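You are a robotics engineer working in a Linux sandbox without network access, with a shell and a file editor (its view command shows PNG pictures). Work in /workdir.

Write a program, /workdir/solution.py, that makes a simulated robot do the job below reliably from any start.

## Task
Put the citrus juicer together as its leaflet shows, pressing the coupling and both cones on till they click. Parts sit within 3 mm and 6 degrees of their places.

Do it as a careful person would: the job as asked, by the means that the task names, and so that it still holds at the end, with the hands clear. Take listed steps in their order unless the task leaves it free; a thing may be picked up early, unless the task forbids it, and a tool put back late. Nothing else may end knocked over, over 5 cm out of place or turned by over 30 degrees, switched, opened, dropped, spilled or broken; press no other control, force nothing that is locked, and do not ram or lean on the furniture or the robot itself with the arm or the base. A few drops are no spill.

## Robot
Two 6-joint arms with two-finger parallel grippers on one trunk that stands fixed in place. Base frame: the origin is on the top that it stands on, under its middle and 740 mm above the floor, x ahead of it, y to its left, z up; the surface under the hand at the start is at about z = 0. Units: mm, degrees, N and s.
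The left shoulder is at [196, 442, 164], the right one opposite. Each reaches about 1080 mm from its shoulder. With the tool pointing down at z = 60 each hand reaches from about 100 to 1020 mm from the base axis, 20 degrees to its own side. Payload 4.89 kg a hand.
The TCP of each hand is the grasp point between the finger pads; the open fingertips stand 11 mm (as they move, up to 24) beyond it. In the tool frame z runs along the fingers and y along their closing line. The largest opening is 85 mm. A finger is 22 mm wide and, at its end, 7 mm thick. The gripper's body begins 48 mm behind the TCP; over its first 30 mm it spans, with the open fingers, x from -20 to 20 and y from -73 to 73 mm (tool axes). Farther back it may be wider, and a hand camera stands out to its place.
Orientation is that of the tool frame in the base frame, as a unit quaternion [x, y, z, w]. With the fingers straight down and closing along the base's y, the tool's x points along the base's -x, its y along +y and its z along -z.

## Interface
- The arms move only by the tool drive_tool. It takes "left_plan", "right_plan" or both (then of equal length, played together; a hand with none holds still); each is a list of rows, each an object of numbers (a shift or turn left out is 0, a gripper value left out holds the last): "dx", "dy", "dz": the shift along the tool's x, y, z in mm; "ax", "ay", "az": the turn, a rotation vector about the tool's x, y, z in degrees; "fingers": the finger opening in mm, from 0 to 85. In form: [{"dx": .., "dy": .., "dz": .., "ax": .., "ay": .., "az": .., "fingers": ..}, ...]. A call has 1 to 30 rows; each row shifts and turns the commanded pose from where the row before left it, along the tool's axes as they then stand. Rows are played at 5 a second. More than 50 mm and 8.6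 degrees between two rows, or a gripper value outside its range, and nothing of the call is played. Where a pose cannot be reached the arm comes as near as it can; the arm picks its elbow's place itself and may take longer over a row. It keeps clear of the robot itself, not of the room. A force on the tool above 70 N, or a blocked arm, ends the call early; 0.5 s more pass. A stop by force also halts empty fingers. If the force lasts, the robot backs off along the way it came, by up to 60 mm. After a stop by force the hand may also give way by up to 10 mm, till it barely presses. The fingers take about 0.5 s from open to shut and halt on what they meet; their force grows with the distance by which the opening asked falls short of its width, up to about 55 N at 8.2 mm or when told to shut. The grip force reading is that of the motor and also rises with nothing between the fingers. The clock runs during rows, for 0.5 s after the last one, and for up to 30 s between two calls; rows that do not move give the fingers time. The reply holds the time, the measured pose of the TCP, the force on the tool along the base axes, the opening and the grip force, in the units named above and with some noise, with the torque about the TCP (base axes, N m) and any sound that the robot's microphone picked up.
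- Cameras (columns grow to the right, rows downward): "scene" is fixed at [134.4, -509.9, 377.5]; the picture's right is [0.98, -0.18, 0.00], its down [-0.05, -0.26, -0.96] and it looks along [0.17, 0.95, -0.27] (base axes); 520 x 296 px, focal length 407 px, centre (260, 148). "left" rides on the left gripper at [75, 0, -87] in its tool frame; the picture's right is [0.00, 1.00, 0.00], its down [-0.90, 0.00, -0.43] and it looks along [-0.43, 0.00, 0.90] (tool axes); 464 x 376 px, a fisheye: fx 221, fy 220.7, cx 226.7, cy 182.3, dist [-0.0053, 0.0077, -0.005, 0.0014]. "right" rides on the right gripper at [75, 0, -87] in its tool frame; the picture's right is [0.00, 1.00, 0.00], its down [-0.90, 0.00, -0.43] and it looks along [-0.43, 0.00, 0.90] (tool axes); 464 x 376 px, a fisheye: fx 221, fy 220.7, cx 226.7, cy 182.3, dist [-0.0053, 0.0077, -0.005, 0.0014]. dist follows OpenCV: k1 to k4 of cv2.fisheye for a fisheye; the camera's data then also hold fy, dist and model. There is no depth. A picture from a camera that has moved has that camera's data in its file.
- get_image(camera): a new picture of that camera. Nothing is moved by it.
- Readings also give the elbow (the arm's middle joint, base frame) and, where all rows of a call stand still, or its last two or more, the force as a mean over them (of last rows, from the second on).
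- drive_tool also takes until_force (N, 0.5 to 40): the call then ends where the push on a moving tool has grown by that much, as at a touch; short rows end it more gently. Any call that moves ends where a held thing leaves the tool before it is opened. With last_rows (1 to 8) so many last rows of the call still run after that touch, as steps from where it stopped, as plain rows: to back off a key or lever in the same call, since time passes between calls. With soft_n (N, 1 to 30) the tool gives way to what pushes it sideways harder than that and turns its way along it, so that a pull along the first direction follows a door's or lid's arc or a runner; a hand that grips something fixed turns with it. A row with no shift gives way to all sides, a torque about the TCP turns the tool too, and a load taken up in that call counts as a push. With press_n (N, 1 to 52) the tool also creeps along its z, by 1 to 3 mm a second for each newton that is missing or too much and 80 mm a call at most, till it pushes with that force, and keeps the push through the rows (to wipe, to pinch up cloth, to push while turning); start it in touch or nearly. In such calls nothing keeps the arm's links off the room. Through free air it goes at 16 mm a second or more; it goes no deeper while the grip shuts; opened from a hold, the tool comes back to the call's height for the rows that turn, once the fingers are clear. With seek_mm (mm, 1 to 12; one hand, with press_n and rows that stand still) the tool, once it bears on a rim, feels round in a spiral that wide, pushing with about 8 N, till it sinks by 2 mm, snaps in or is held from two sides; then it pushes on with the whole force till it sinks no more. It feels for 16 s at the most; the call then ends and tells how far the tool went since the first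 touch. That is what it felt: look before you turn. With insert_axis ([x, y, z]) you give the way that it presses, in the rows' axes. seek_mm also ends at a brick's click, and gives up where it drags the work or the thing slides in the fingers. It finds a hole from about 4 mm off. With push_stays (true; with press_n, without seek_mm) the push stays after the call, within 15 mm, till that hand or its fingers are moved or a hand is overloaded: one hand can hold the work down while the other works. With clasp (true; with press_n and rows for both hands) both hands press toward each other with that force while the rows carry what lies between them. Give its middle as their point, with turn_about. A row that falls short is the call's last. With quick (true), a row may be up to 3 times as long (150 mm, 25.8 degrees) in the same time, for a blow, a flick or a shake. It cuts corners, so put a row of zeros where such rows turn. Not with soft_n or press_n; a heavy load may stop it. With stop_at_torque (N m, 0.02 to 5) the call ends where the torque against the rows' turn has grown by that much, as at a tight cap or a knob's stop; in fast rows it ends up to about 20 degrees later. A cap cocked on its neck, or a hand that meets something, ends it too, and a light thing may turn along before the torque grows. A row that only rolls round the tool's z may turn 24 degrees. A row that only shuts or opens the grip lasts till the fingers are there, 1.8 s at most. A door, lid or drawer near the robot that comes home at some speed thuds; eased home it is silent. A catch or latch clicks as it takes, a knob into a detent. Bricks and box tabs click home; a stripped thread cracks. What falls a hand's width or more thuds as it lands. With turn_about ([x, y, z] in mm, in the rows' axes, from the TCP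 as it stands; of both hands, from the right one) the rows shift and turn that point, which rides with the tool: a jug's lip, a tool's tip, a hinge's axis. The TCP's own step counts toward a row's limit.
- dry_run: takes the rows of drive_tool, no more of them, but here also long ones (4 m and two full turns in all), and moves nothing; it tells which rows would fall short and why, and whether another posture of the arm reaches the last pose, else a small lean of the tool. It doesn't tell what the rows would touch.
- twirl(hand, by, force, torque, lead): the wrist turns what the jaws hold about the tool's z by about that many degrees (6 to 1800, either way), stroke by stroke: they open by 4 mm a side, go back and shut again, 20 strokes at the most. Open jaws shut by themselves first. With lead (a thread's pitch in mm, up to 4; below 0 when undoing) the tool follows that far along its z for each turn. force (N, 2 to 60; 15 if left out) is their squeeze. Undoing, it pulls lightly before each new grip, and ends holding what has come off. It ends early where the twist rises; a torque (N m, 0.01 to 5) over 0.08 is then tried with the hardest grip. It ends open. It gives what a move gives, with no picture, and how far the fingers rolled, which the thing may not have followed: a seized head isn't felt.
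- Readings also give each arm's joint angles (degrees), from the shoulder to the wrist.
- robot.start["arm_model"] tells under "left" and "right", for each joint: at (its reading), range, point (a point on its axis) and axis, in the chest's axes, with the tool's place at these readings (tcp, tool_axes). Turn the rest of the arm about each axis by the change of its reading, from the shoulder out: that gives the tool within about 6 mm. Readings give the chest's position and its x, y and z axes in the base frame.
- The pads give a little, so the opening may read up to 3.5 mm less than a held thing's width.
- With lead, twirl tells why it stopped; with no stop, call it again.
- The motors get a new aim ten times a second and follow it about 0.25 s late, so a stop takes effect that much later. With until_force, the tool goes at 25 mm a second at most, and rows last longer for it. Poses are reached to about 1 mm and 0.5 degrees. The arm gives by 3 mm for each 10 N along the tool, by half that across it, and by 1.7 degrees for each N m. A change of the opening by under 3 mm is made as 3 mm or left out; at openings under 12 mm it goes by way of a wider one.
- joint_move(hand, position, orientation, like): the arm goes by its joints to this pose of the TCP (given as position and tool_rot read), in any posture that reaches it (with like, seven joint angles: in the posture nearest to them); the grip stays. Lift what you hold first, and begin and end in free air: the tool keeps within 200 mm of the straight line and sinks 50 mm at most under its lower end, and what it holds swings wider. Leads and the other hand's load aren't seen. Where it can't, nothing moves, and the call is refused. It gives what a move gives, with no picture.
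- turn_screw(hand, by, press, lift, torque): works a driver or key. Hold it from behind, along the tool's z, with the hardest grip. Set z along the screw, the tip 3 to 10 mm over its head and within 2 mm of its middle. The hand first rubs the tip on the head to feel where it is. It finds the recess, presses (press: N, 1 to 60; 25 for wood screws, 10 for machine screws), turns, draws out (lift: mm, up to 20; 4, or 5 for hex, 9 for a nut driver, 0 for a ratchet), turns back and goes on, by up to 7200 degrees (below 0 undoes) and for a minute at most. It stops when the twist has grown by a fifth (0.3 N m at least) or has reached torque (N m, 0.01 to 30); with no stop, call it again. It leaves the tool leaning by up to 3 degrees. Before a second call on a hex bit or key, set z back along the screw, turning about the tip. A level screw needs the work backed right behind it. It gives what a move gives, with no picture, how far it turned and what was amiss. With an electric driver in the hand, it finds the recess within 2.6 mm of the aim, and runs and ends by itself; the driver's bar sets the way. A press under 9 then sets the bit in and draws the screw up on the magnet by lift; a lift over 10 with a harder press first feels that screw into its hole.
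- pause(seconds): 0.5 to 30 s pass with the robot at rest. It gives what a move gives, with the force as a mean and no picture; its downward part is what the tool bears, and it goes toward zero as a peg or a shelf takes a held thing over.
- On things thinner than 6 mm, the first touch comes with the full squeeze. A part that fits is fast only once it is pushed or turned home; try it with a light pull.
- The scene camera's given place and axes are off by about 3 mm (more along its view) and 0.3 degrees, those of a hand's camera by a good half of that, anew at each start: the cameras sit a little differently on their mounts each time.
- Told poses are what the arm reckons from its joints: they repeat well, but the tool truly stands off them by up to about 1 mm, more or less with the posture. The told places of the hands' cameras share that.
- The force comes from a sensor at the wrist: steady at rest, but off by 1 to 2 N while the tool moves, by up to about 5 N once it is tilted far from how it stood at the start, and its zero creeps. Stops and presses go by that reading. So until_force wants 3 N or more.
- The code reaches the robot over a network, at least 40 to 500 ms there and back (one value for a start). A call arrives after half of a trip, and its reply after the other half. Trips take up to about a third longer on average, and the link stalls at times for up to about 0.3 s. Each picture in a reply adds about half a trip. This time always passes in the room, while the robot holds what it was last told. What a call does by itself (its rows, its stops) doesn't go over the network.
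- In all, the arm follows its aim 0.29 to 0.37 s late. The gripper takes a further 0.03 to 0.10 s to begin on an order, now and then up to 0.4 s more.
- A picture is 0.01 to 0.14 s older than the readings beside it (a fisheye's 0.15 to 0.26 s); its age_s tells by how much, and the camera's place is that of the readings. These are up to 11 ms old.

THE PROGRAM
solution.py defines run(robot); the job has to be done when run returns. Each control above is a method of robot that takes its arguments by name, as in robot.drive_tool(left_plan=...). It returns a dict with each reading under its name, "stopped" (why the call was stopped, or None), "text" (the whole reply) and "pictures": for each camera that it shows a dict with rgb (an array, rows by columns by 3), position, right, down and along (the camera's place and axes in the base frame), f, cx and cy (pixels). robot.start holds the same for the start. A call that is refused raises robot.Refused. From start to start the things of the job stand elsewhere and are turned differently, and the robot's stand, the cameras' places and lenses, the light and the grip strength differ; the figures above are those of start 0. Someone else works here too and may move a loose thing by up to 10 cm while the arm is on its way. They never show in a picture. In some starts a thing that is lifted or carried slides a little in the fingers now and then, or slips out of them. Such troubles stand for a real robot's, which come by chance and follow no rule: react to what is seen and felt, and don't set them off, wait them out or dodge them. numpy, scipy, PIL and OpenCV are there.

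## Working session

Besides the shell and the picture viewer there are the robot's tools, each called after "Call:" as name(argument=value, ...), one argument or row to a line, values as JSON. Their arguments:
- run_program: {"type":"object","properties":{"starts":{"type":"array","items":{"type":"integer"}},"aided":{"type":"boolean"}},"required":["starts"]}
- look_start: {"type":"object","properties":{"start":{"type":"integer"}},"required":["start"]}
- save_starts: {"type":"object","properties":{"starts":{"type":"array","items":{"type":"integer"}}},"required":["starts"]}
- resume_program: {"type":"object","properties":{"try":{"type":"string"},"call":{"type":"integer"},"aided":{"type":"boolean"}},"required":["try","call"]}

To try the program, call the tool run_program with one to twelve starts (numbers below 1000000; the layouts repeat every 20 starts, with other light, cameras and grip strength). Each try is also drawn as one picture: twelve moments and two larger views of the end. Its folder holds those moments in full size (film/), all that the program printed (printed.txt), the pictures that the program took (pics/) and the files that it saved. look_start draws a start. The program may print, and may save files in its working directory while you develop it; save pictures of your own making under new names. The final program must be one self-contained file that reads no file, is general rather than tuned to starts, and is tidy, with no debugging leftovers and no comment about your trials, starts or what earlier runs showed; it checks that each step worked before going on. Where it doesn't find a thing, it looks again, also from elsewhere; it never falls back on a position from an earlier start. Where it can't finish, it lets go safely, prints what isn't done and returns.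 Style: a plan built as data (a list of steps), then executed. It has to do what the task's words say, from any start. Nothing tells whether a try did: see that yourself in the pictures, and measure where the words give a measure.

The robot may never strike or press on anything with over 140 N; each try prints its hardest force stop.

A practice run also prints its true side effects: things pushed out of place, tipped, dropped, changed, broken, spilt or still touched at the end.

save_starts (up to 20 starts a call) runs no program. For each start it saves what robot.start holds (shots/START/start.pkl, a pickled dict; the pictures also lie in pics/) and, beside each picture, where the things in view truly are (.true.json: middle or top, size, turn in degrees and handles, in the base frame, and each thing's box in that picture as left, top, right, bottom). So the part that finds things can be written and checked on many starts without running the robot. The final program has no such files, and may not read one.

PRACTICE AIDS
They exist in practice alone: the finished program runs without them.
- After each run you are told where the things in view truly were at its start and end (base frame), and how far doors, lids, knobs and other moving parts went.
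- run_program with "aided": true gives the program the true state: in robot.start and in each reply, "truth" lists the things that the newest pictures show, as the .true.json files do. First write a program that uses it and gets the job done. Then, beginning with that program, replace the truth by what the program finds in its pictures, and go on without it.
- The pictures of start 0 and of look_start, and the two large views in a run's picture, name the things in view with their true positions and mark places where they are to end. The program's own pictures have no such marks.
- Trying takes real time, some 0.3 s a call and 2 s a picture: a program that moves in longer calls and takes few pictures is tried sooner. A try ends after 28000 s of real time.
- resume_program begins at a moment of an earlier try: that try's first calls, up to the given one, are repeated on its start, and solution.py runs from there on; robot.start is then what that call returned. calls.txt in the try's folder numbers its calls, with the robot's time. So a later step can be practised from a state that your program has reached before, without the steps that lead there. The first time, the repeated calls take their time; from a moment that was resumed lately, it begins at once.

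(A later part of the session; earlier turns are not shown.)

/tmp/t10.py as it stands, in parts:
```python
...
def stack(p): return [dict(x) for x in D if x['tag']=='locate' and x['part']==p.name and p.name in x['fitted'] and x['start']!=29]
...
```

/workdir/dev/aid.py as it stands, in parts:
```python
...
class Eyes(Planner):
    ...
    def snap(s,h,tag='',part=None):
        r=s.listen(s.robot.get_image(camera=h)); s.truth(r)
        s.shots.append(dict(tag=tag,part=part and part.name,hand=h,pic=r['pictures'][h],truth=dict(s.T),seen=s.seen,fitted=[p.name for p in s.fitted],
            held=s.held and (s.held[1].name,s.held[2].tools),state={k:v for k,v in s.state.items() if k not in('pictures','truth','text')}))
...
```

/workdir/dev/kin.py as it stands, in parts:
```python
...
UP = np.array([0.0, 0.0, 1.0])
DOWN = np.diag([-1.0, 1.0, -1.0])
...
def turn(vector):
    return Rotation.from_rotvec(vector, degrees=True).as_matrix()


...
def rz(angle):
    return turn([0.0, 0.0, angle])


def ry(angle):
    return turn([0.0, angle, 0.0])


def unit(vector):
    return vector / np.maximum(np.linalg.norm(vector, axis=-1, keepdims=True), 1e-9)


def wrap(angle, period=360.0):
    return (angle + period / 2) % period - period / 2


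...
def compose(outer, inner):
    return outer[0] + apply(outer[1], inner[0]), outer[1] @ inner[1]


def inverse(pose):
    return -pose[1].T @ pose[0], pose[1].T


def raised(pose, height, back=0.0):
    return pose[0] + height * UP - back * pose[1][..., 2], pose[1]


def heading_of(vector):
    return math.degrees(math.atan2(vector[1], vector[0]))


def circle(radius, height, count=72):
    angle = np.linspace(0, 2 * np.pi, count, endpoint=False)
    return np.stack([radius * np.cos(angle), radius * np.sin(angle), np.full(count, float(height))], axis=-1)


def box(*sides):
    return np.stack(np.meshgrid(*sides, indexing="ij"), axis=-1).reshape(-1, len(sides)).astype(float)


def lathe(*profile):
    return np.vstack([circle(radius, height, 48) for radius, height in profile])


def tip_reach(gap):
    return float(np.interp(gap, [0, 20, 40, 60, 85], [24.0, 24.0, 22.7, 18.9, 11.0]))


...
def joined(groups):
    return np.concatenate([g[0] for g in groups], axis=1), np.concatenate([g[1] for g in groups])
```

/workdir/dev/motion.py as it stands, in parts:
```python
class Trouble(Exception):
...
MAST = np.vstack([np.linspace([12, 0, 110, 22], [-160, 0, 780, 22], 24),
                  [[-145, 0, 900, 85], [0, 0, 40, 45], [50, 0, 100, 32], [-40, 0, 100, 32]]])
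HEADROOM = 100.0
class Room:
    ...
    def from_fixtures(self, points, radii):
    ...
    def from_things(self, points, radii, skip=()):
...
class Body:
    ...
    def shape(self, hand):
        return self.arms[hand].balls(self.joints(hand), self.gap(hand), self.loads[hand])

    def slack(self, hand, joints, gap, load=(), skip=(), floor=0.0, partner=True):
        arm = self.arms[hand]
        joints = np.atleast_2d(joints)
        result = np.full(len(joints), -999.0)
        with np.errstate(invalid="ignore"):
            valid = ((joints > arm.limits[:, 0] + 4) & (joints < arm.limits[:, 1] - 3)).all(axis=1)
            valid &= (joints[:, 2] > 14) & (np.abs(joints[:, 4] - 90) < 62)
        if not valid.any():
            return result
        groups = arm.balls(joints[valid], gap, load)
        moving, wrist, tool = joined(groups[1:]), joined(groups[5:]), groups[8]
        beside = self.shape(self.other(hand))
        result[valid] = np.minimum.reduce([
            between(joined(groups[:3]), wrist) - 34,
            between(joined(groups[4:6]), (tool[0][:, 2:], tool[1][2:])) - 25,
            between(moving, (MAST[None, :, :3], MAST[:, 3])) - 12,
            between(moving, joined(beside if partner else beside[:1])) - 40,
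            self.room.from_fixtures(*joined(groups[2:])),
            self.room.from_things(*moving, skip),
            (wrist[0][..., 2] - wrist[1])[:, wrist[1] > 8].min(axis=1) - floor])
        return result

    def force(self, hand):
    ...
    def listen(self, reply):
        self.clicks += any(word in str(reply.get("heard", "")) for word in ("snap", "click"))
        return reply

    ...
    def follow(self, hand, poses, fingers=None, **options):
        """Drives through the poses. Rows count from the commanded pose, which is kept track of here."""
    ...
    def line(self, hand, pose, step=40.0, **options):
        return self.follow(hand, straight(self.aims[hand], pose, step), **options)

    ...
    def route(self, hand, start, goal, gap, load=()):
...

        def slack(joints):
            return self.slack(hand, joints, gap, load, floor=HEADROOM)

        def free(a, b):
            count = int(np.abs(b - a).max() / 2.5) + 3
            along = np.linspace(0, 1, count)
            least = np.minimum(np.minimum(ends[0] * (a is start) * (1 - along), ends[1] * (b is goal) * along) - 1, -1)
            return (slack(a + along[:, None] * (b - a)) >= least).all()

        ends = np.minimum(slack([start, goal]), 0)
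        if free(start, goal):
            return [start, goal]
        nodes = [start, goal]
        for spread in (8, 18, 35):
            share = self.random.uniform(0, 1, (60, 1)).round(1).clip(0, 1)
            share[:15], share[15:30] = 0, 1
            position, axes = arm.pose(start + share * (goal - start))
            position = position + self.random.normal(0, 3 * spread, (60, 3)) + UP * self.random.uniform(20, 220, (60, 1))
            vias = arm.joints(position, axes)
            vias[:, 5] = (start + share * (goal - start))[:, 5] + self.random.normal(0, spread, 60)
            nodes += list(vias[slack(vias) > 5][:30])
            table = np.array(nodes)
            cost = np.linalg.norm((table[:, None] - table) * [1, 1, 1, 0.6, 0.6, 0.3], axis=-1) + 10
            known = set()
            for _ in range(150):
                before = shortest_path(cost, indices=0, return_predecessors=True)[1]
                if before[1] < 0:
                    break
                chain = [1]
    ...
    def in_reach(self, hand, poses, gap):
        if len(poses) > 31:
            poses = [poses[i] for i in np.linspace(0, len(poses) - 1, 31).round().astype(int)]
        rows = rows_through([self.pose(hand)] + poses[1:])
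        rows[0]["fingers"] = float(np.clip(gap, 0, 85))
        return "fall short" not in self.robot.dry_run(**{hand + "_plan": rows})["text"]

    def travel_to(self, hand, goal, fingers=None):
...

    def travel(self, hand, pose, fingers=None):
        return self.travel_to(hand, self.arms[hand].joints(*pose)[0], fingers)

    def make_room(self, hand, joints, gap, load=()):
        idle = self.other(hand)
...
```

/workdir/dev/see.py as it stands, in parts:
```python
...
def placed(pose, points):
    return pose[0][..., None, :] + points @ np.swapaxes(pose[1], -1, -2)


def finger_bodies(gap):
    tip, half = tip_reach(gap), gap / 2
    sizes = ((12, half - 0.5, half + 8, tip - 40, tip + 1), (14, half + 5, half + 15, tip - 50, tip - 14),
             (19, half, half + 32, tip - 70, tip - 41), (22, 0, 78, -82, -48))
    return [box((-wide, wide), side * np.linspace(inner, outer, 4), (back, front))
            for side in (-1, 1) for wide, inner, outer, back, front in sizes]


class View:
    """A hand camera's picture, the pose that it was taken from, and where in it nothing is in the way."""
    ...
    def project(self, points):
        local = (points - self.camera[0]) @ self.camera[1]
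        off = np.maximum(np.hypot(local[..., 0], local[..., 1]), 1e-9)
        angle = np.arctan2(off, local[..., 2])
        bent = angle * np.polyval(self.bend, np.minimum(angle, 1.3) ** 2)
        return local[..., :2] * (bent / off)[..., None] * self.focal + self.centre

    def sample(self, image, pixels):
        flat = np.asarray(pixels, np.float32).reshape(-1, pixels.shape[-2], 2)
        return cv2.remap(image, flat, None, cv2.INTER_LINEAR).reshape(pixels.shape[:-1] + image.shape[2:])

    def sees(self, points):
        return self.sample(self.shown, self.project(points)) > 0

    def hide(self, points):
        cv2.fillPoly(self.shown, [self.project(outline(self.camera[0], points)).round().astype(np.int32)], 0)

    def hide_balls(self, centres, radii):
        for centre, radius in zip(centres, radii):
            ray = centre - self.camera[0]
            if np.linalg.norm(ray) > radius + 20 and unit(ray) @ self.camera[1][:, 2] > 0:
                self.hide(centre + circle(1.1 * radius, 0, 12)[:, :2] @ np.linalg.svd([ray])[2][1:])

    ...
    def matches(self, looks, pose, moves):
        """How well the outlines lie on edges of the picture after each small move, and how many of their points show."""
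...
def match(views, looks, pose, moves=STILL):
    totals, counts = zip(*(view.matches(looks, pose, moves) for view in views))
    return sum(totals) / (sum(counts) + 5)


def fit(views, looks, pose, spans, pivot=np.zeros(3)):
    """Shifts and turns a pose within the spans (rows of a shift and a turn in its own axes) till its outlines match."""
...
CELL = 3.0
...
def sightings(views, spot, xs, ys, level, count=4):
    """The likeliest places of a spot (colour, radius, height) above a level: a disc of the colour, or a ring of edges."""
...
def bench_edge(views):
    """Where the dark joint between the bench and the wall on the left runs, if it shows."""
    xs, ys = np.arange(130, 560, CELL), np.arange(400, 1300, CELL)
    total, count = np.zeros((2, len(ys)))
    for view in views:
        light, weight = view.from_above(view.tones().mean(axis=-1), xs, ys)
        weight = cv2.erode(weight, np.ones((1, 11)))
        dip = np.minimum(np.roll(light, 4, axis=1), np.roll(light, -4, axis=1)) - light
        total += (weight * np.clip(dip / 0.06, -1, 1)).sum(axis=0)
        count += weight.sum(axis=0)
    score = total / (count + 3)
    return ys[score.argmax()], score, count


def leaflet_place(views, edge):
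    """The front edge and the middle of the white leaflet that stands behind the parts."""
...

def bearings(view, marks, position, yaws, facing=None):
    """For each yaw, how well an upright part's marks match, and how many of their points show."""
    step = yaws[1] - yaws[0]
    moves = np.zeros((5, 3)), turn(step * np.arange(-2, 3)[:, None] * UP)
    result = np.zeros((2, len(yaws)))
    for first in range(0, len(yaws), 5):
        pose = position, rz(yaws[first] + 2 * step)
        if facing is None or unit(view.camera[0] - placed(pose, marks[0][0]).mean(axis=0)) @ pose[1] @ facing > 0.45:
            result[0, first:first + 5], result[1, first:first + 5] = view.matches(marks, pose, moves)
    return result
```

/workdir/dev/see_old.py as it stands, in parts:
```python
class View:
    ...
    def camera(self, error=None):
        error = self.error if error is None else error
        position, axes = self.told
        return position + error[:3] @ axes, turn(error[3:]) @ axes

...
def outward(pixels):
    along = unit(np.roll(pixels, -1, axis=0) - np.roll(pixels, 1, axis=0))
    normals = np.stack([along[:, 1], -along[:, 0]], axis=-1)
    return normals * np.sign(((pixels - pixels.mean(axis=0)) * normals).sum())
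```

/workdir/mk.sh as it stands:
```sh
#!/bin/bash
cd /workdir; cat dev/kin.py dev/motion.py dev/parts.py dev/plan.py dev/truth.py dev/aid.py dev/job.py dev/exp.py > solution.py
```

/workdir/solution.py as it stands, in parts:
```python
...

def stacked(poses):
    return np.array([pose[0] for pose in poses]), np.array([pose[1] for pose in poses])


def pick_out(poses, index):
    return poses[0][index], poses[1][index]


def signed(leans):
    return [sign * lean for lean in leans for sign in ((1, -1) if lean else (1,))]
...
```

View /workdir/v/a.png

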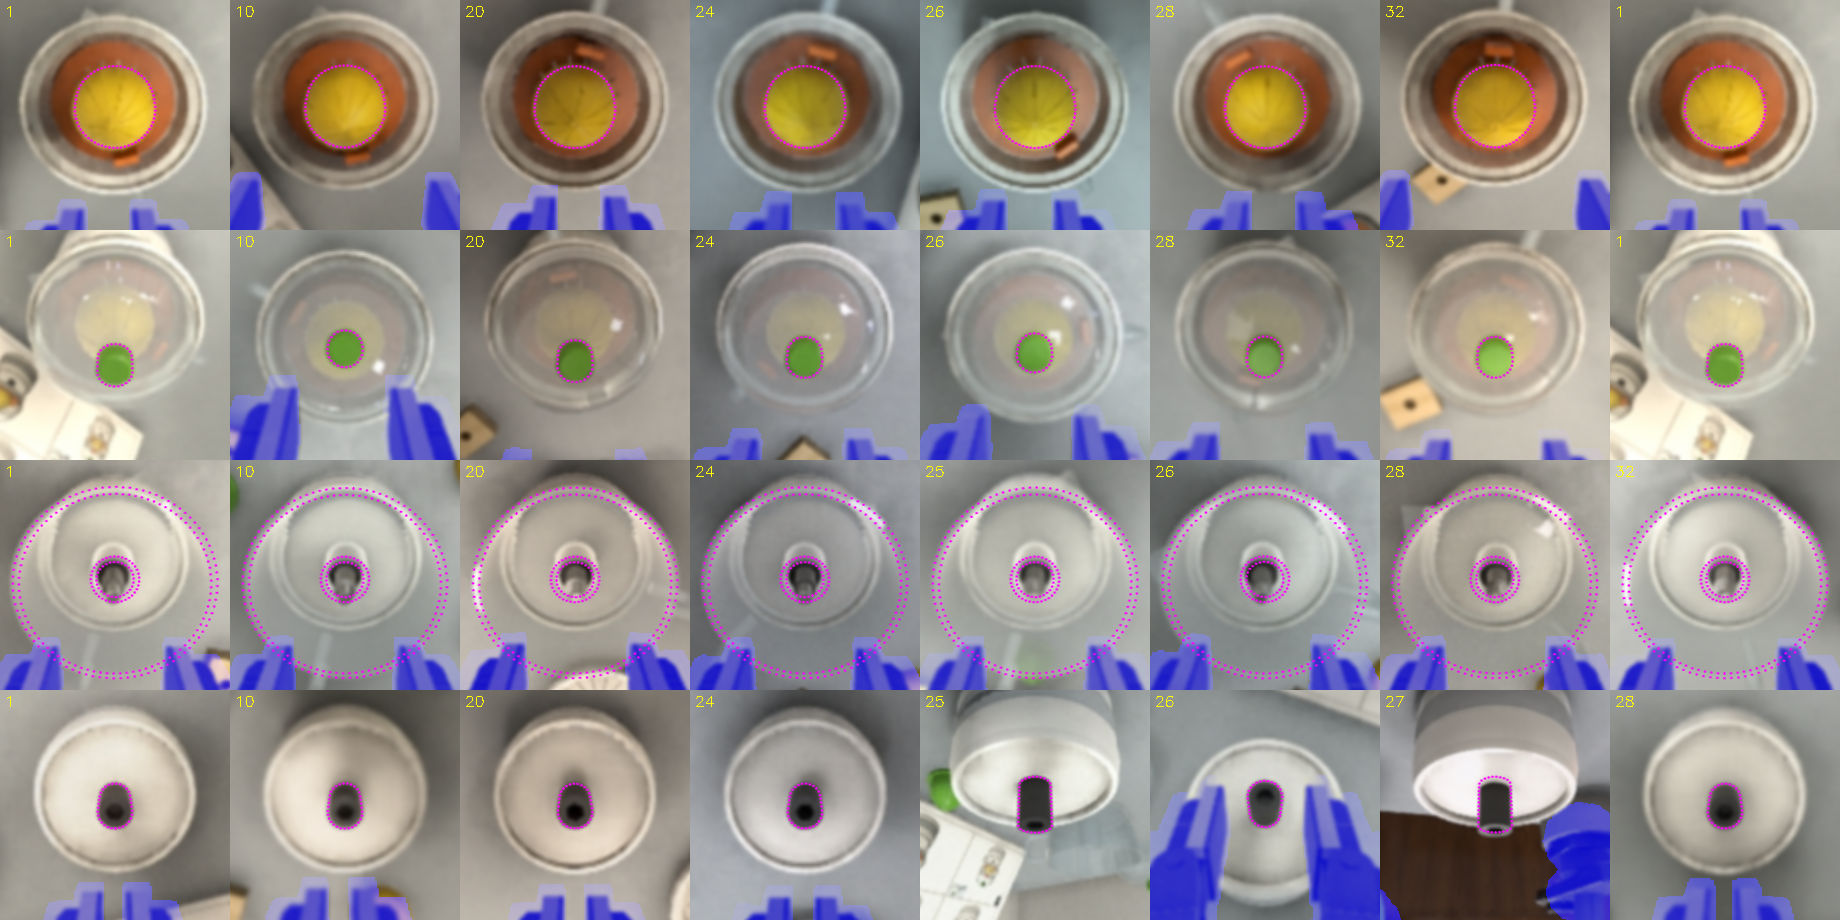

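```bash
cd /workdir && mkdir -p old && cp -r dev old/dev1 && python3 - <<'EOF'
import re
# ---------- motion
s=open('dev/motion.py').read()
s=s.replace('''    def slack(self, hand, joints, gap, load=(), skip=(), floor=0.0, partner=True):
        arm = self.arms[hand]
        joints = np.atleast_2d(joints)
        result = np.full(len(joints), -999.0)
''','''    def margins(self, hand, joints, gap, load=(), skip=(), partner=True):
        """For each posture, its least clearance from things and from the robot itself, and its height over the bench."""
        arm = self.arms[hand]
        joints = np.atleast_2d(joints)
        result = np.full((2, len(joints)), -999.0)
''')
s=s.replace('''        result[valid] = np.minimum.reduce([''','''        result[0, valid] = np.minimum.reduce([''')
s=s.replace('''            self.room.from_things(*moving, skip),
            (wrist[0][..., 2] - wrist[1])[:, wrist[1] > 8].min(axis=1) - floor])
        return result
''','''            self.room.from_things(*moving, skip)])
        result[1, valid] = (wrist[0][..., 2] - wrist[1])[:, wrist[1] > 8].min(axis=1)
        return result

    def slack(self, *posture, **options):
        return self.margins(*posture, **options).min(axis=0)
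''')
s=s.replace('''        def slack(joints):
            return self.slack(hand, joints, gap, load, floor=HEADROOM)

        def free(a, b):
            count = int(np.abs(b - a).max() / 2.5) + 3
            along = np.linspace(0, 1, count)
            least = np.minimum(np.minimum(ends[0] * (a is start) * (1 - along), ends[1] * (b is goal) * along) - 1, -1)
            return (slack(a + along[:, None] * (b - a)) >= least).all()

        ends = np.minimum(slack([start, goal]), 0)
''','''        def margins(joints):
            return self.margins(hand, joints, gap, load) - [[0], [HEADROOM]]

        def free(a, b):
            along = np.linspace(0, 1, int(np.abs(b - a).max() / 2.5) + 3)
            least = np.minimum(ends[:, :1] * (a is start) * (1 - along), ends[:, 1:] * (b is goal) * along) - 1
            return (margins(a + along[:, None] * (b - a)) >= least).all()

        ends = np.minimum(margins([start, goal]), 0)
''')
s=s.replace("vias[slack(vias) > 5][:30]","vias[margins(vias).min(axis=0) > 5][:30]")
s=s.replace('''        return "fall short" not in self.robot.dry_run(**{hand + "_plan": rows})["text"]''','''        return "fall short" not in self.listen(self.robot.dry_run(**{hand + "_plan": rows}))["text"]''')
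s=s.replace('''    def travel(self, hand, pose, fingers=None):
        return self.travel_to(hand, self.arms[hand].joints(*pose)[0], fingers)

''','')
s+='''
    def travel(self, hand, pose, fingers=None, then=()):
        """Takes the hand to the pose, with the other arm out of the way of that one and of those that follow."""
        gap = max(self.gap(hand), fingers or 0)
        joints = self.arms[hand].joints(*stacked([pose, *then]))
        if self.make_room(hand, joints, gap, self.loads[hand]) and self.travel_to(hand, joints[0], fingers):
            return True
        way = np.vstack([np.linspace(self.joints(hand), joints[0], 8)[1:], joints])
        return self.make_room(hand, way, gap, self.loads[hand]) and self.travel_to(hand, joints[0], fingers)

    def reach(self, hand, pose, fingers=None, then=()):
        if not self.travel(hand, pose, fingers, then):
            raise Trouble(f"the {hand} arm finds no way")
'''
open('dev/motion.py','w').write(s)

# ---------- kin: move helpers
p=open('dev/parts.py').read()
helpers='''def stacked(poses):
    return np.array([pose[0] for pose in poses]), np.array([pose[1] for pose in poses])


def pick_out(poses, index):
    return poses[0][index], poses[1][index]


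'''
assert helpers in p
p=p.replace(helpers,'')
k=open('dev/kin.py').read().replace('def raised(',helpers+'def raised(')
open('dev/kin.py','w').write(k); open('dev/parts.py','w').write(p)
EOF
cat > dev/parts.py <<'EOF'


@dataclass(frozen=True)
class Part:
    name: str
    posts: tuple            # (offset along its x, radius, height) of the cylinders that enclose it
    seat: float = 0.0       # height of its foot in the finished juicer
    entry: float = 0.0      # height of its foot where it first meets the parts below
    width: float = 0.0      # across the place where it is gripped
    grip_at: float = 0.0    # height of the fingers' lowest corner on it
    leans: tuple = (0,)     # how far the tool may lean on it
    bears: float = 9.0      # the push that it takes without shifting in the fingers
    click_at: tuple = ()    # finger opening and height at which it is pressed home

    @property
    def radius(self):
        return max(abs(offset) + radius for offset, radius, _ in self.posts)

    @property
    def height(self):
        return max(height for *_, height in self.posts)


BASE = Part("motor base", ((0, 58, 68), (0, 4, 74)))
HOLDER = Part("spindle holder", ((-10, 29, 18), (10, 29, 18)))
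COUPLING = Part("drive coupling", ((0, 11, 30),), 62, 74, 22, 8, (0, 15, 30, 45), 45, (8, 30))
SPINDLE = Part("drive spindle", ((0, 6.5, 54),), 76, 92, 13, 22, (0, 10, 20, 30, 40, 50))
PITCHER = Part("juice pitcher", ((0, 58, 60), (76, 14, 56), (-62, 9, 60)), 62, 92, 30, 22, (0, 8, 16, 24))
BASKET = Part("pulp basket", ((0, 63, 26),), 106, 116, 22, 2.8, (0, 6, 12, 18))
RING = Part("pulp control ring", ((0, 45, 3), (38, 10, 23)), 109, 114, 6, 15, (0, 10, 20, 30, 40), 3.5)
LIME = Part("lime cone", ((0, 22, 18), (0, 15, 34)), 116, 130, 36, 3, (0, 10, 20, 30, 38, 45), 20, (12, 31))
LEMON = Part("lemon cone", ((0, 28, 26), (0, 20, 46)), 119, 135, 56, 3, (0, 10, 20, 30, 38, 45), 20, (16, 42))
COVER = Part("dust cover", ((0, 58, 32), (0, 45, 48), (0, 11, 64)), 124, 132, 21, 52, (0, 10, 20, 30, 40))

# The part whose turn a part takes on in the juicer, and the turn after which it sits the same.
KEYS = {SPINDLE: (COUPLING, 60), PITCHER: (BASE, 360), RING: (PITCHER, 360)}
FINGER_HALF = 11.0
HOLDER_FLOOR = 4.0


def standing(x, y, yaw=0.0, height=0.0):
    return np.array([x, y, height], float), rz(yaw)


def lying(part, x, y, yaw):
    """A part on its side, with its middle at x, y and its top facing yaw."""
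    axes = rz(yaw) @ np.array([[0.0, 0, 1], [0, -1, 0], [1, 0, 0]])
    return np.array([x, y, part.radius]) - part.height / 2 * axes[:, 2], axes


def end_for_end(part):
    return part.height * UP, np.diag([1.0, -1.0, -1.0])


def is_lying(pose):
    return abs(pose[1][2, 2]) < 0.5


def yaw_of(pose):
    return heading_of(pose[1][:, 2 if is_lying(pose) else 0])


def middle_of(part, pose):
    return pose[0] + part.height / 2 * pose[1][:, 2]


def posts_of(part, pose):
    if is_lying(pose):
        return [(*(pose[0] + share * part.height * pose[1][:, 2])[:2], part.radius + 3, 2 * part.radius) for share in (0.2, 0.5, 0.8)]
    foot = middle_of(part, pose)[2] - part.height / 2
    return [(*(pose[0] + offset * pose[1][:, 0])[:2], radius, foot + height) for offset, radius, height in part.posts]


def balls_of(part):
    balls = []
    for offset, radius, height in part.posts:
        size = min(radius, max(height / 2, 14))
        for level in np.linspace(min(size, height / 2), max(height - size, height / 2), 1 + (height > 2.2 * size)):
            balls += [(*point, 1.15 * size) for point in circle(radius - size, level, 10 if radius > size else 1) + [offset, 0, 0]]
    return np.array(balls)


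def tool_on(point, azimuth, lean, gap):
    """The tool pose whose finger ends straddle the upright through point and come down to its height."""
    axes = rz(azimuth) @ ry(lean) @ DOWN
    inset = FINGER_HALF * max(0.0, 1 - abs(lean) / 45)
    on_pad = [-np.sign(lean) * (FINGER_HALF - inset), 0, tip_reach(gap)]
    return point + UP * inset * math.sin(math.radians(abs(lean))) - axes @ on_pad, axes


class Grasps(NamedTuple):
    tools: tuple            # tool poses in the part's frame
    prices: np.ndarray
    width: float
    seats: bool             # whether the part can be fitted in this grasp, or only be moved

    @property
    def opening(self):
        return self.width + 14

    def only(self, index):
        return self._replace(tools=pick_out(self.tools, index), prices=self.prices[index])


def upright_grasps(point, azimuths, leans, width, seats):
    choices = [(azimuth, lean) for lean in sorted({*leans, *np.negative(leans)}) for azimuth in azimuths]
    return Grasps(stacked([tool_on(np.array(point, float), azimuth, lean, width) for azimuth, lean in choices]),
                  np.array([12 * abs(lean) / max(leans) + (lean < 0) for _, lean in choices]), width, seats)


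def side_grasps(part, tilts, seats):
    """Grasps round a lying part; tilted toward its top, they let the hand stand it up."""
    tools = []
    for tilt in tilts:
        depth = (part.radius - 1 - FINGER_HALF * abs(math.sin(math.radians(tilt)))) / math.cos(math.radians(tilt))
        for flip in (0, 180):
            axes = ry(90 - tilt) @ DOWN @ rz(flip)
            tools.append(((16 if part is COUPLING else 25) * UP - axes[:, 2] * (tip_reach(part.width) - depth), axes))
    return Grasps(stacked(tools), np.abs(np.repeat(tilts, 2) - tilts[0]) / 3, part.width, seats)


def grasps_of(part, pose):
    if is_lying(pose):
        ends = upright_grasps((0, 0, 2), (90, 270), (0, 10, 20, 30, 40, 48), part.height, False)
        return [side_grasps(part, (45, 38, 52, 31, 59), True), side_grasps(part, (0, 15, -15, 30, -30, 45, -45), False),
                ends._replace(tools=compose(inverse(lying(part, 0, 0, 0)), ends.tools), prices=ends.prices + 5)]
    if part is RING:
        return [upright_grasps((38, 0, 15), (90, 270), part.leans, part.width, True),
                upright_grasps((38, 0, 7), (90, 270), part.leans, part.width, False),
                upright_grasps((38, 0, 7), (0, 180), part.leans, 20, False)]
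    around = upright_grasps((0, 0, part.grip_at), range(0, 360, 15), part.leans, part.width, True)
    if pose[1][2, 2] < 0:
        return [around._replace(tools=compose(end_for_end(part), around.tools), seats=False)]
    return [around]
EOF
cat > dev/plan.py <<'EOF'


APPROACH = ((0, 0), (45, 0), (45, 45), (110, 0))
AMPLE = 15.0


class Carry(NamedTuple):
    hand: str
    grasp: Grasps
    goal: tuple
    to_seat: bool


class Planner(Body):
    def __init__(self, robot):
        super().__init__(robot)
        self.where = {}
        self.fitted = [BASE]

    def note(self, part, pose):
        self.where[part] = pose
        self.room.posts[part] = posts_of(part, pose)

    def room_for(self, hand, tools, gap, skip):
        """The least clearance on the way down to each of the tool poses; the fingers have to close level."""
        slack = np.where((np.abs(tools[1][:, 2, 1]) < 0.05) & (tools[1][:, 2, 2] < -0.45), AMPLE, -1.0)
        for rise, back in APPROACH:
            alive = np.flatnonzero(slack >= 0)
            joints = self.arms[hand].joints(*raised(pick_out(tools, alive), rise, back))
            slack[alive] = np.minimum(slack[alive], self.slack(hand, joints, gap, skip=skip, partner=False))
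        return np.where(slack >= 0, slack, -np.inf)

    def detour(self, hand, tools):
        """A small price for turning the wrist far from how it stands."""
        return 1.5 * np.sqrt(np.abs(3 - (tools[1] * self.pose(hand)[1]).sum(axis=(-1, -2))))

    def worth(self, hand, part, pose, grasps):
        """How good each grasp is for taking the part from the pose or for leaving it there."""
        skip = {part, HOLDER} if part is SPINDLE and not is_lying(pose) else {part}
        if pose[0][2] > COUPLING.seat - 10:
            skip |= set(self.fitted) - {RING}
        return self.room_for(hand, compose(pose, grasps.tools), grasps.opening, skip) - grasps.prices

    def seats(self, part):
        """The poses that the part may take in the juicer, those that turn it least first."""
        key, period = KEYS.get(part, (part, 15))
        yaws = yaw_of(self.where[key]) + np.arange(0, 360, period)
        yaws = sorted(yaws, key=lambda yaw: abs(wrap(yaw - yaw_of(self.where[part]) - 180 * is_lying(self.where[part]))))
        return [standing(*self.where[BASE][0][:2], yaw, part.seat) for yaw in yaws]

    def spots(self, part, near):
        """Free places on the bench, the roomy and near ones first."""
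        spots = box(range(200, 540, 30), range(-330, 900, 30), [10])
        clear = np.minimum.reduce([self.room.from_things(spots[:, None], 0, {part}), self.room.from_fixtures(spots[:, None], 0),
                                   *(np.linalg.norm((spots - arm.root)[:, :2], axis=1) - 170 for arm in self.arms.values())])
        clear -= max(part.radius, part.height / 2)
        order = np.argsort(np.linalg.norm((spots - near)[:, :2], axis=1) - 5 * np.minimum(clear, 60))
        return spots[order[clear[order] > 12], :2]

    def resting_poses(self, part, spot):
        return [lying(part, *spot, yaw) if part in (COUPLING, SPINDLE) else standing(*spot, yaw) for yaw in range(0, 360, 30)]

    def best_seats(self, hand, part, grasps):
        """For each grasp, the worth of its best seat, and that seat."""
        seats = self.seats(part)
        worth, best = np.full(len(grasps.prices), -np.inf), np.zeros(len(grasps.prices), int)
        for index, seat in enumerate(seats):
            price = 3 * index / len(seats)
            wanting = np.flatnonzero(worth < AMPLE - price)
            value = self.worth(hand, part, seat, grasps.only(wanting)) + grasps.prices[wanting] - price
            better = value > worth[wanting]
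            worth[wanting[better]], best[wanting[better]] = value[better], index
        return worth, [seats[index] for index in best]

    def choose(self, part):
        """The next carry: to the part's seat, or else to a place from which a hand can take it there."""
        pose = self.where[part]
        picks = [(hand, grasps, self.worth(hand, part, pose, grasps) - self.detour(hand, compose(pose, grasps.tools)))
                 for hand in HANDS for grasps in grasps_of(part, pose)]
        picks = [(hand, grasps.only(np.isfinite(worth)), worth[np.isfinite(worth)]) for hand, grasps, worth in picks]
        options = []
        for hand, grasps, worth in picks:
            if grasps.seats:
                at_seat, seats = self.best_seats(hand, part, grasps)
                options += [(value, Carry(hand, grasps.only(i), seats[i], True))
                            for i, value in enumerate(worth + at_seat) if value > -np.inf]
        options = options or self.stagings(part, picks)
        if not options:
            raise Trouble(f"no hand reaches the {part.name}")
        return max(options, key=lambda option: option[0])[1]

    def stagings(self, part, picks):
        final = grasps_of(part, self.resting_poses(part, (0, 0))[0])[0]
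        finals = {hand: final.only(np.isfinite(self.best_seats(hand, part, final)[0])) for hand in HANDS}
        options = []
        for rank, spot in enumerate(self.spots(part, self.where[part][0])[:120:2]):
            for rest in self.resting_poses(part, spot):
                onward = max(self.worth(hand, part, rest, finals[hand]).max(initial=-np.inf) for hand in HANDS)
                for hand, grasps, worth in picks if onward > -np.inf else ():
                    values = worth + self.worth(hand, part, rest, grasps) + onward - rank
                    options += [(value, Carry(hand, grasps.only(i), rest, False)) for i, value in enumerate(values) if value > -np.inf]
            if options and rank >= 3:
                break
        return options
EOF
python3 - <<'EOF'
s=open('/workdir/dev/see.py').read()
s='''

# Tints: weights of red, green and blue that set a part off from what lies behind it.
LIGHT, DARK = (0.33, 0.33, 0.33), (-0.33, -0.33, -0.33)
ORANGE, BLUE = (0.7, 0.0, -0.7), (-0.7, 0.0, 0.7)
YELLOW, GREEN = (-0.2, 0.8, -0.6), (-0.5, 0.8, -0.3)


class Look(NamedTuple):
    spot: tuple             # colour, radius and height by which the part is spotted from above
    outlines: list          # convex bodies, each with its tint (None where either side may be the lighter one)
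    enough: float           # the match of the outlines from which on the part counts as seen
    marks: list = ()        # outlines that tell how it is turned
    facing: tuple = ()      # the side from which the marks show best


# Colours: ranges of hue, saturation and brightness, in shares of the bench's colour.
ANY = (-999, 999)
GREENISH = (75, 135), (0.3, 9), ANY
LOOKS = {
    BASKET: Look((None, 60.5, 25.5), [(lathe((62.6, 25.7)), LIGHT), (lathe((59.5, 25.5)), DARK), (lathe((6.8, 7.4)), DARK)], 0.27),
    BASE: Look((None, 52, 67.5), [(lathe((58, 5), (57.2, 54), (54.2, 67.5)), LIGHT), (lathe((54.2, 67.5)), LIGHT),
                                  (lathe((50.1, 67)), DARK)], 0.27, [(box((-28, 28), (-58,), (24, 38)), DARK)], (0, -1, 0.65)),
    RING: Look((((5, 33), (0.2, 9), ANY), 44, 2), [(lathe((44.7, 0), (44.7, 3)), ORANGE), (lathe((11.2, 1.5)), BLUE)], 0.5,
               [(box((35.5, 41), (-8, 8), (2, 22)), None), (box((36, 41), (-8, 8), (21,)), LIGHT)], (-0.3, 0, 1)),
    LEMON: Look((((38, 64), (0.5, 9), ANY), 27, 14), [(lathe((28, 0), (27.3, 13), (22, 26), (13.6, 38), (2, 46)), YELLOW)], 0.55),
    LIME: Look((GREENISH, 20, 10), [(lathe((21.5, 0), (21.8, 2), (16.2, 18), (10.8, 27), (1.8, 34)), YELLOW)], 0.55),
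    COVER: Look((GREENISH, 11, 58), [(lathe((10.5, 49), (10.2, 63.5)), GREEN)], 0.5),
    HOLDER: Look((((22, 58), (0.14, 0.5), (0.5, 9)), 25, 16),
                 [(box((-28, 28), (-22, 22), (0, 18)), ORANGE), (box((-28, 28), (-22, 22), (18,)), None)], 0.4),
    COUPLING: Look(((ANY, (-9, 0.45), (-9, 0.65)), 13, 13), [(lathe((10.6, 0), (10.6, 30)), DARK)], 0.55),
    PITCHER: Look((None, 56.5, 59.5), [(lathe((58.3, 59.5)), LIGHT), (lathe((54.8, 59.5)), DARK), (lathe((48.3, 2.5)), LIGHT),
                                       (lathe((15.2, 39.3)), LIGHT), (lathe((11.7, 39.3)), DARK)], 0.14,
                  [(box((55, 82), (-3.5, 3.5), (13, 19.5)), LIGHT), (box((55, 91), (-2.5, 2.5), (12, 56)), LIGHT)], (0.3, 0.3, 1)),
    SPINDLE: Look((None, 5, 10), [(lathe((4, 0), (5, 16), (5, 40), (3, 54)), LIGHT)], 0.5)}
SOCKET, BORE = [(circle(6.9, 30, 6) @ rz(30), DARK)], [(lathe((4, 30)), DARK)]
PADS = [*((box((-9.6, 10.7), (side * 42.2, side * 44.4), (-27.2, 7.7)), DARK) for side in (-1, 1)),
        *((box((10.7,), (side * 44.4, side * 49.6), (-27.2, 7.7)), None) for side in (-1, 1))]
'''+s
s=s.replace("    return ys[score.argmax()], score, count","    return ys[score.argmax()], score.max()")
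s=s[:s.index('def bearings(')]+'''YAWS = np.arange(0, 360, 2.0)


def bearings(view, marks, position):
    """For each yaw, how well an upright part's marks match, and how many of their points show."""
    moves = np.zeros((5, 3)), turn(YAWS[:5, None] * UP) @ rz(-YAWS[2])
    result = np.zeros((2, len(YAWS)))
    for first in range(0, len(YAWS), 5):
        result[0, first:first + 5], result[1, first:first + 5] = view.matches(marks, (position, rz(YAWS[first + 2])), moves)
    return result


def lettering(view, position):
    """The same for the dark brand name on the band round the motor base."""
    rings = np.stack([circle(57.8, height, len(YAWS)) for height in (24, 29.5, 32.5, 38)]) @ rz(90)
    rays = view.camera[0] - position - rings[1]
    sharpness = (unit(rays) * unit(rings[1] * [1, 1, 0])).sum(axis=-1) * view.focal[0] / np.linalg.norm(rays, axis=-1)
    weight = view.sees(position + rings).all(axis=0) * np.clip(4 * sharpness - 1.2, 0, 1)
    light = view.sample(view.rgb, view.project(position + rings)).mean(axis=-1) + 1
    dark = np.clip((1 - light[1:3].mean(axis=0) / light[[0, 3]].min(axis=0)) / 0.12, 0, 1)
    return 40 * ndimage.uniform_filter1d([weight * (2 * dark - 1), weight], 29, mode="wrap")
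'''
open('/workdir/dev/see.py','w').write(s)
EOF
cat > dev/eyes.py <<'EOF'


STATIONS = (("right", -280), ("right", -100), *(("left", y) for y in (80, 250, 420, 590, 760, 880)))


def body_of(part, pose):
    return placed(pose, np.vstack([body for body, _ in LOOKS[part].outlines]))


def refine(part, views, pose, shift, swing):
    """The part's pose on its level that fits the views best, and its match."""
    spans = np.column_stack([shift * pose[1][:2], np.zeros((2, 3))])
    if part is HOLDER or is_lying(pose):
        spans = np.vstack([spans, [0, 0, 0, *(swing * pose[1][2])]])
    return fit(views, LOOKS[part].outlines, pose, spans, part.height / 2 * UP)


def guesses(part, x, y, level):
    if part is SPINDLE:
        return [lying(part, x, y, yaw) for yaw in range(0, 360, 60)]
    if part is COUPLING:
        return [standing(x, y), *(lying(part, x, y, yaw) for yaw in (0, 60, 120))]
    return [standing(x, y, yaw, level) for yaw in ((0, 60, 120) if part is HOLDER else (0,))]


class Eyes(Planner):
    def __init__(self, robot):
        super().__init__(robot)
        self.held = None
        self.latest, self.mounts = {}, {}
        self.clues = {}
        self.oriented = set()

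    def calibrate(self, hand, picture, tool):
        """Finds where the camera truly sits on the gripper from how the open fingers show in its picture."""
        told = (picture["position"] - tool[0]) @ tool[1]
        pads, score = fit([View(picture, tool, told)], PADS, tool, np.eye(3, 6) * 7)
        self.mounts[hand] = told - (score > 0.45) * (pads[0] - tool[0]) @ tool[1]

    def viewfinder(self, hand):
        """The hand's latest view, less what its fingers and its load hide."""
        view = View(*self.latest[hand], self.mounts[hand])
        for body in finger_bodies(self.gap(hand)):
            view.hide(placed(view.tool, body))
        if self.held and self.held.hand == hand and self.held.part is not PITCHER:
            pose = compose(view.tool, inverse(self.held.grasp.tools))
            view.hide(1.06 * (body_of(self.held.part, pose) - pose[0]) + pose[0])
        return view

    def look(self, hand):
        self.state = self.listen(self.robot.pause(seconds=0.5))
        self.latest[hand] = self.listen(self.robot.get_image(camera=hand))["pictures"][hand], self.pose(hand)
        if hand not in self.mounts:
            self.calibrate(hand, *self.latest[hand])
        view = self.viewfinder(hand)
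        centres, radii = joined([*self.shape(hand)[:5], *self.shape(self.other(hand)), (MAST[None, :, :3], MAST[:, 3])])
        view.hide_balls(centres[0], radii, self.held and self.held.hand == hand)
        if self.room.leaflet:
            front, middle = self.room.leaflet
            view.hide(np.array([(front - 3 + x, middle + y, z) for x, z in ((0, 0), (140, 268), (200, 0)) for y in (-216, 216)]))
        return view

    def vantages(self, hand, points, toward, distances, axes, count=3000):
        """Tool poses from which the hand's camera sees the points from about that side, each with a price."""
        middle, ways = points.mean(axis=0), unit(toward + self.random.normal(0, 0.3, (count, 3)))
        distance = self.random.uniform(*distances, count)
        if axes is None:
            spin, lean = self.random.uniform((0, -45), (360, 45), (count, 2)).T
            axes = turn(spin[:, None] * UP) @ turn(lean[:, None] * [0, 1, 0]) @ DOWN
        axes = np.broadcast_to(axes, (count, 3, 3))
        tools = middle + distance[:, None] * ways - axes @ self.mounts[hand], axes
        view = self.viewfinder(hand)
        in_view = placed(view.tool, (points[::len(points) // 24 + 1] - tools[0][:, None]) @ axes)
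        aside = np.linalg.norm(view.project(in_view.mean(axis=1)) - view.centre, axis=-1)
        shown = view.sees(in_view).mean(axis=-1)
        joints = self.arms[hand].joints(*tools)
        prices = (30 * (1 - shown) + aside / 60 + distance / 25 + np.degrees(np.arccos(np.minimum(ways @ toward, 1))) / 4
                  + np.abs(joints - self.joints(hand)) @ [1, 1, 1, 0.5, 0.5, 0.3] / 50)
        fair = np.flatnonzero((shown > 0.6) & np.isfinite(prices))
        sightlines = middle + np.linspace(25, 150, 12)[:, None] * ways[fair, None]
        clear, height = self.margins(hand, joints[fair], self.gap(hand), self.loads[hand], partner=False)
        fair = fair[(clear > 8) & (height > HEADROOM - 20) & (self.room.from_things(sightlines, 0) > 0)]
        return [(prices[i], hand, pick_out(tools, i)) for i in fair]

    def inspect(self, points, toward, distances, hands=HANDS, axes=None):
        """A view of the points from about that side, or None where no hand gets there."""
        options = [option for hand in hands if hand in self.mounts for option in self.vantages(hand, points, unit(toward), distances, axes)]
        for _, hand, tool in sorted(options, key=lambda option: option[0])[:4]:
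            if self.travel(hand, tool):
                return self.look(hand)
        return None

    def survey(self):
        """Looks along the bench for the wall, the leaflet and the parts."""
        for hand in HANDS:
            self.line(hand, (np.maximum(self.pose(hand)[0], [-np.inf, -np.inf, 340]), DOWN), fingers=85)
        self.room.wall = max(self.room.wall, self.pose("left")[0][1] + 130)
        views = []
        for hand, y in STATIONS:
            station = np.array([370.0, y, 330]), ry(12) @ DOWN
            if self.slack(hand, self.arms[hand].joints(*station), 85, partner=False)[0] >= 0 and self.travel(hand, station):
                views.append(self.look(hand))
                edge, score = bench_edge(views)
                self.room.wall = edge + 10 if score > 0.3 else max(self.room.wall, y + 330)
        front, middle, score = leaflet_place(views, self.room.wall - 10)
        if score < 0.5:
            raise Trouble("the leaflet isn't to be seen")
        self.room.leaflet, self.room.right_end = (front, middle), self.room.wall - 960
        for view in views:
            view.hide(self.room.leaflet_body())
        for part in [part for part in LOOKS if part is not SPINDLE and not self.find(part, views)]:
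            self.search(part, np.array([350, middle, 0]))

    def take_note(self, part, pose):
        """Notes a measured pose; what stands in or on the part goes with it."""
        if part in self.fitted and part in self.where and np.linalg.norm(pose[0] - self.where[part][0]) > 6:
            for other in self.fitted:
                if other is not part:
                    self.note(other, (np.append(pose[0][:2], other.seat), self.where[other][1]))
                self.forget_turn(other)
        self.note(part, pose)
        if part is HOLDER:
            self.note(SPINDLE, raised(pose, HOLDER_FLOOR))

    def forget_turn(self, part):
        self.oriented.discard(part)
        self.clues.pop(part, None)

    def track(self, part, view):
        """Measures the part near its noted place; tells whether it is there."""
        pose, score = refine(part, [view], self.where[part], 8, 12)
        if score > LOOKS[part].enough:
            self.take_note(part, pose)
            self.weigh(part, [view])
        return score > LOOKS[part].enough

    def find(self, part, views):
        """Seeks the part all over the views; tells whether it was found."""
        level = part.seat if part in self.fitted else 0.0
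        xs, ys = np.arange(40, 625, CELL), np.arange(self.room.wall - 945, self.room.wall - 20, CELL)
        others = {part, *self.fitted} if part in self.fitted else {part}
        found = []
        for x, y, strength in sightings(views, LOOKS[part].spot, xs, ys, level, 6):
            place = np.array([[x, y, level + 1]])
            near = sorted((view for view in views if view.sees(place)[0]), key=lambda view: np.linalg.norm(view.camera[0] - place))[:3]
            if near and self.room.from_things(place[None], 0, others)[0] > -4:
                fits = [refine(part, near, guess, 8, 35) for guess in guesses(part, x, y, level)]
                found += [(score + 0.2 * strength, pose, near) for pose, score in fits if score > LOOKS[part].enough]
        if found:
            _, pose, near = max(found, key=lambda entry: entry[0])
            self.forget_turn(part)
            self.take_note(part, pose)
            self.weigh(part, near)
        return bool(found)

    def search(self, part, near):
        """Looks for a part that has gone astray, from near where it was lost outward."""
        places = box((230, 430), np.arange(self.room.wall - 150, self.room.right_end + 50, -170), [0])
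        for place in [near * [1, 1, 0], *sorted(places, key=lambda place: np.linalg.norm(place - near))]:
            view = self.inspect(place + circle(80, 0), UP, (250, 340))
            if view and self.find(part, [view]):
                return
        raise Trouble(f"the {part.name} isn't to be seen")

    def locate(self, hand, part):
        """Measures the part from where the hand stands; where it isn't to be seen, it is sought."""
        if part is SPINDLE and not is_lying(self.where[part]):
            part = HOLDER
        view = self.look(hand)
        if not self.track(part, view) and not self.find(part, [view]):
            self.search(part, self.where[part][0])

    def weigh(self, part, views):
        """Adds what the views show of the part's turn to the earlier clues."""
        if not LOOKS[part].marks:
            return
        position = self.where[part][0]
        news = sum(lettering(view, position) if part is BASE else bearings(view, LOOKS[part].marks, position) for view in views)
        if part is BASE and part in self.oriented:
            return
        total, count = self.clues[part] = news + 0.7 * self.clues.get(part, 0)
        score = total / (count + 20)
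        best = score.argmax()
        rivals = score[np.abs(wrap(YAWS - YAWS[best])) > (70 if part is BASE else 14)]
        self.note(part, (position, rz(YAWS[best])))
        if score[best] - rivals.max(initial=0) > 0.08 and count[best] > 30:
            self.oriented.add(part)
        else:
            self.oriented.discard(part)

    def orient(self, part):
        """Looks at the part from more sides till it is known how it is turned."""
        tried = np.zeros(len(YAWS))
        for attempt in range(7):
            if part in self.oriented or not (LOOKS[part].marks or part is COUPLING):
                return
            if part is COUPLING:
                self.read_coupling(attempt)
                continue
            total, count = self.clues.get(part, np.zeros((2, len(YAWS))))
            hope = (total - 0.15 * count) / (count + 20) - tried
            pose = self.where[part][0], rz(YAWS[(hope + ndimage.uniform_filter1d(hope, 45, mode="wrap") / 10).argmax()])
            tried += 0.1 * (np.abs(wrap(YAWS - yaw_of(pose))) < 30)
            view = self.inspect(placed(pose, LOOKS[part].marks[0][0]), pose[1] @ LOOKS[part].facing, (170, 280))
            if view and not self.track(part, view):
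                self.weigh(part, [view])

    def read_coupling(self, attempt):
        """Looks into an end of the coupling to tell the hexagon socket from the round bore."""
        pose = self.where[COUPLING]
        if pose[1][2, 2] < -0.5 or is_lying(pose) and attempt % 2:
            pose = compose(pose, end_for_end(COUPLING))
        view = self.inspect(placed(pose, circle(12, 30)), pose[1][:, 2] + 0.6 * UP, (135, 210))
        if view is None:
            return
        pose, score = fit([view], LOOKS[COUPLING].outlines, pose, np.eye(2, 6) * 5)
        socket, hexagon = fit([view], SOCKET, pose, [[1.5, 0, 0, 0, 0, 0], [0, 1.5, 0, 0, 0, 0], [0, 0, 0, 0, 0, 30]])
        bore = fit([view], BORE, pose, np.eye(2, 6) * 1.5)[1]
        if score > 0.4 and abs(hexagon - bore) > 0.15:
            turned = pose if is_lying(pose) else (pose[0], socket[1])
            self.note(COUPLING, turned if hexagon > bore else compose(turned, end_for_end(COUPLING)))
            self.oriented.add(COUPLING)
EOF
```

```text
(no output)
```

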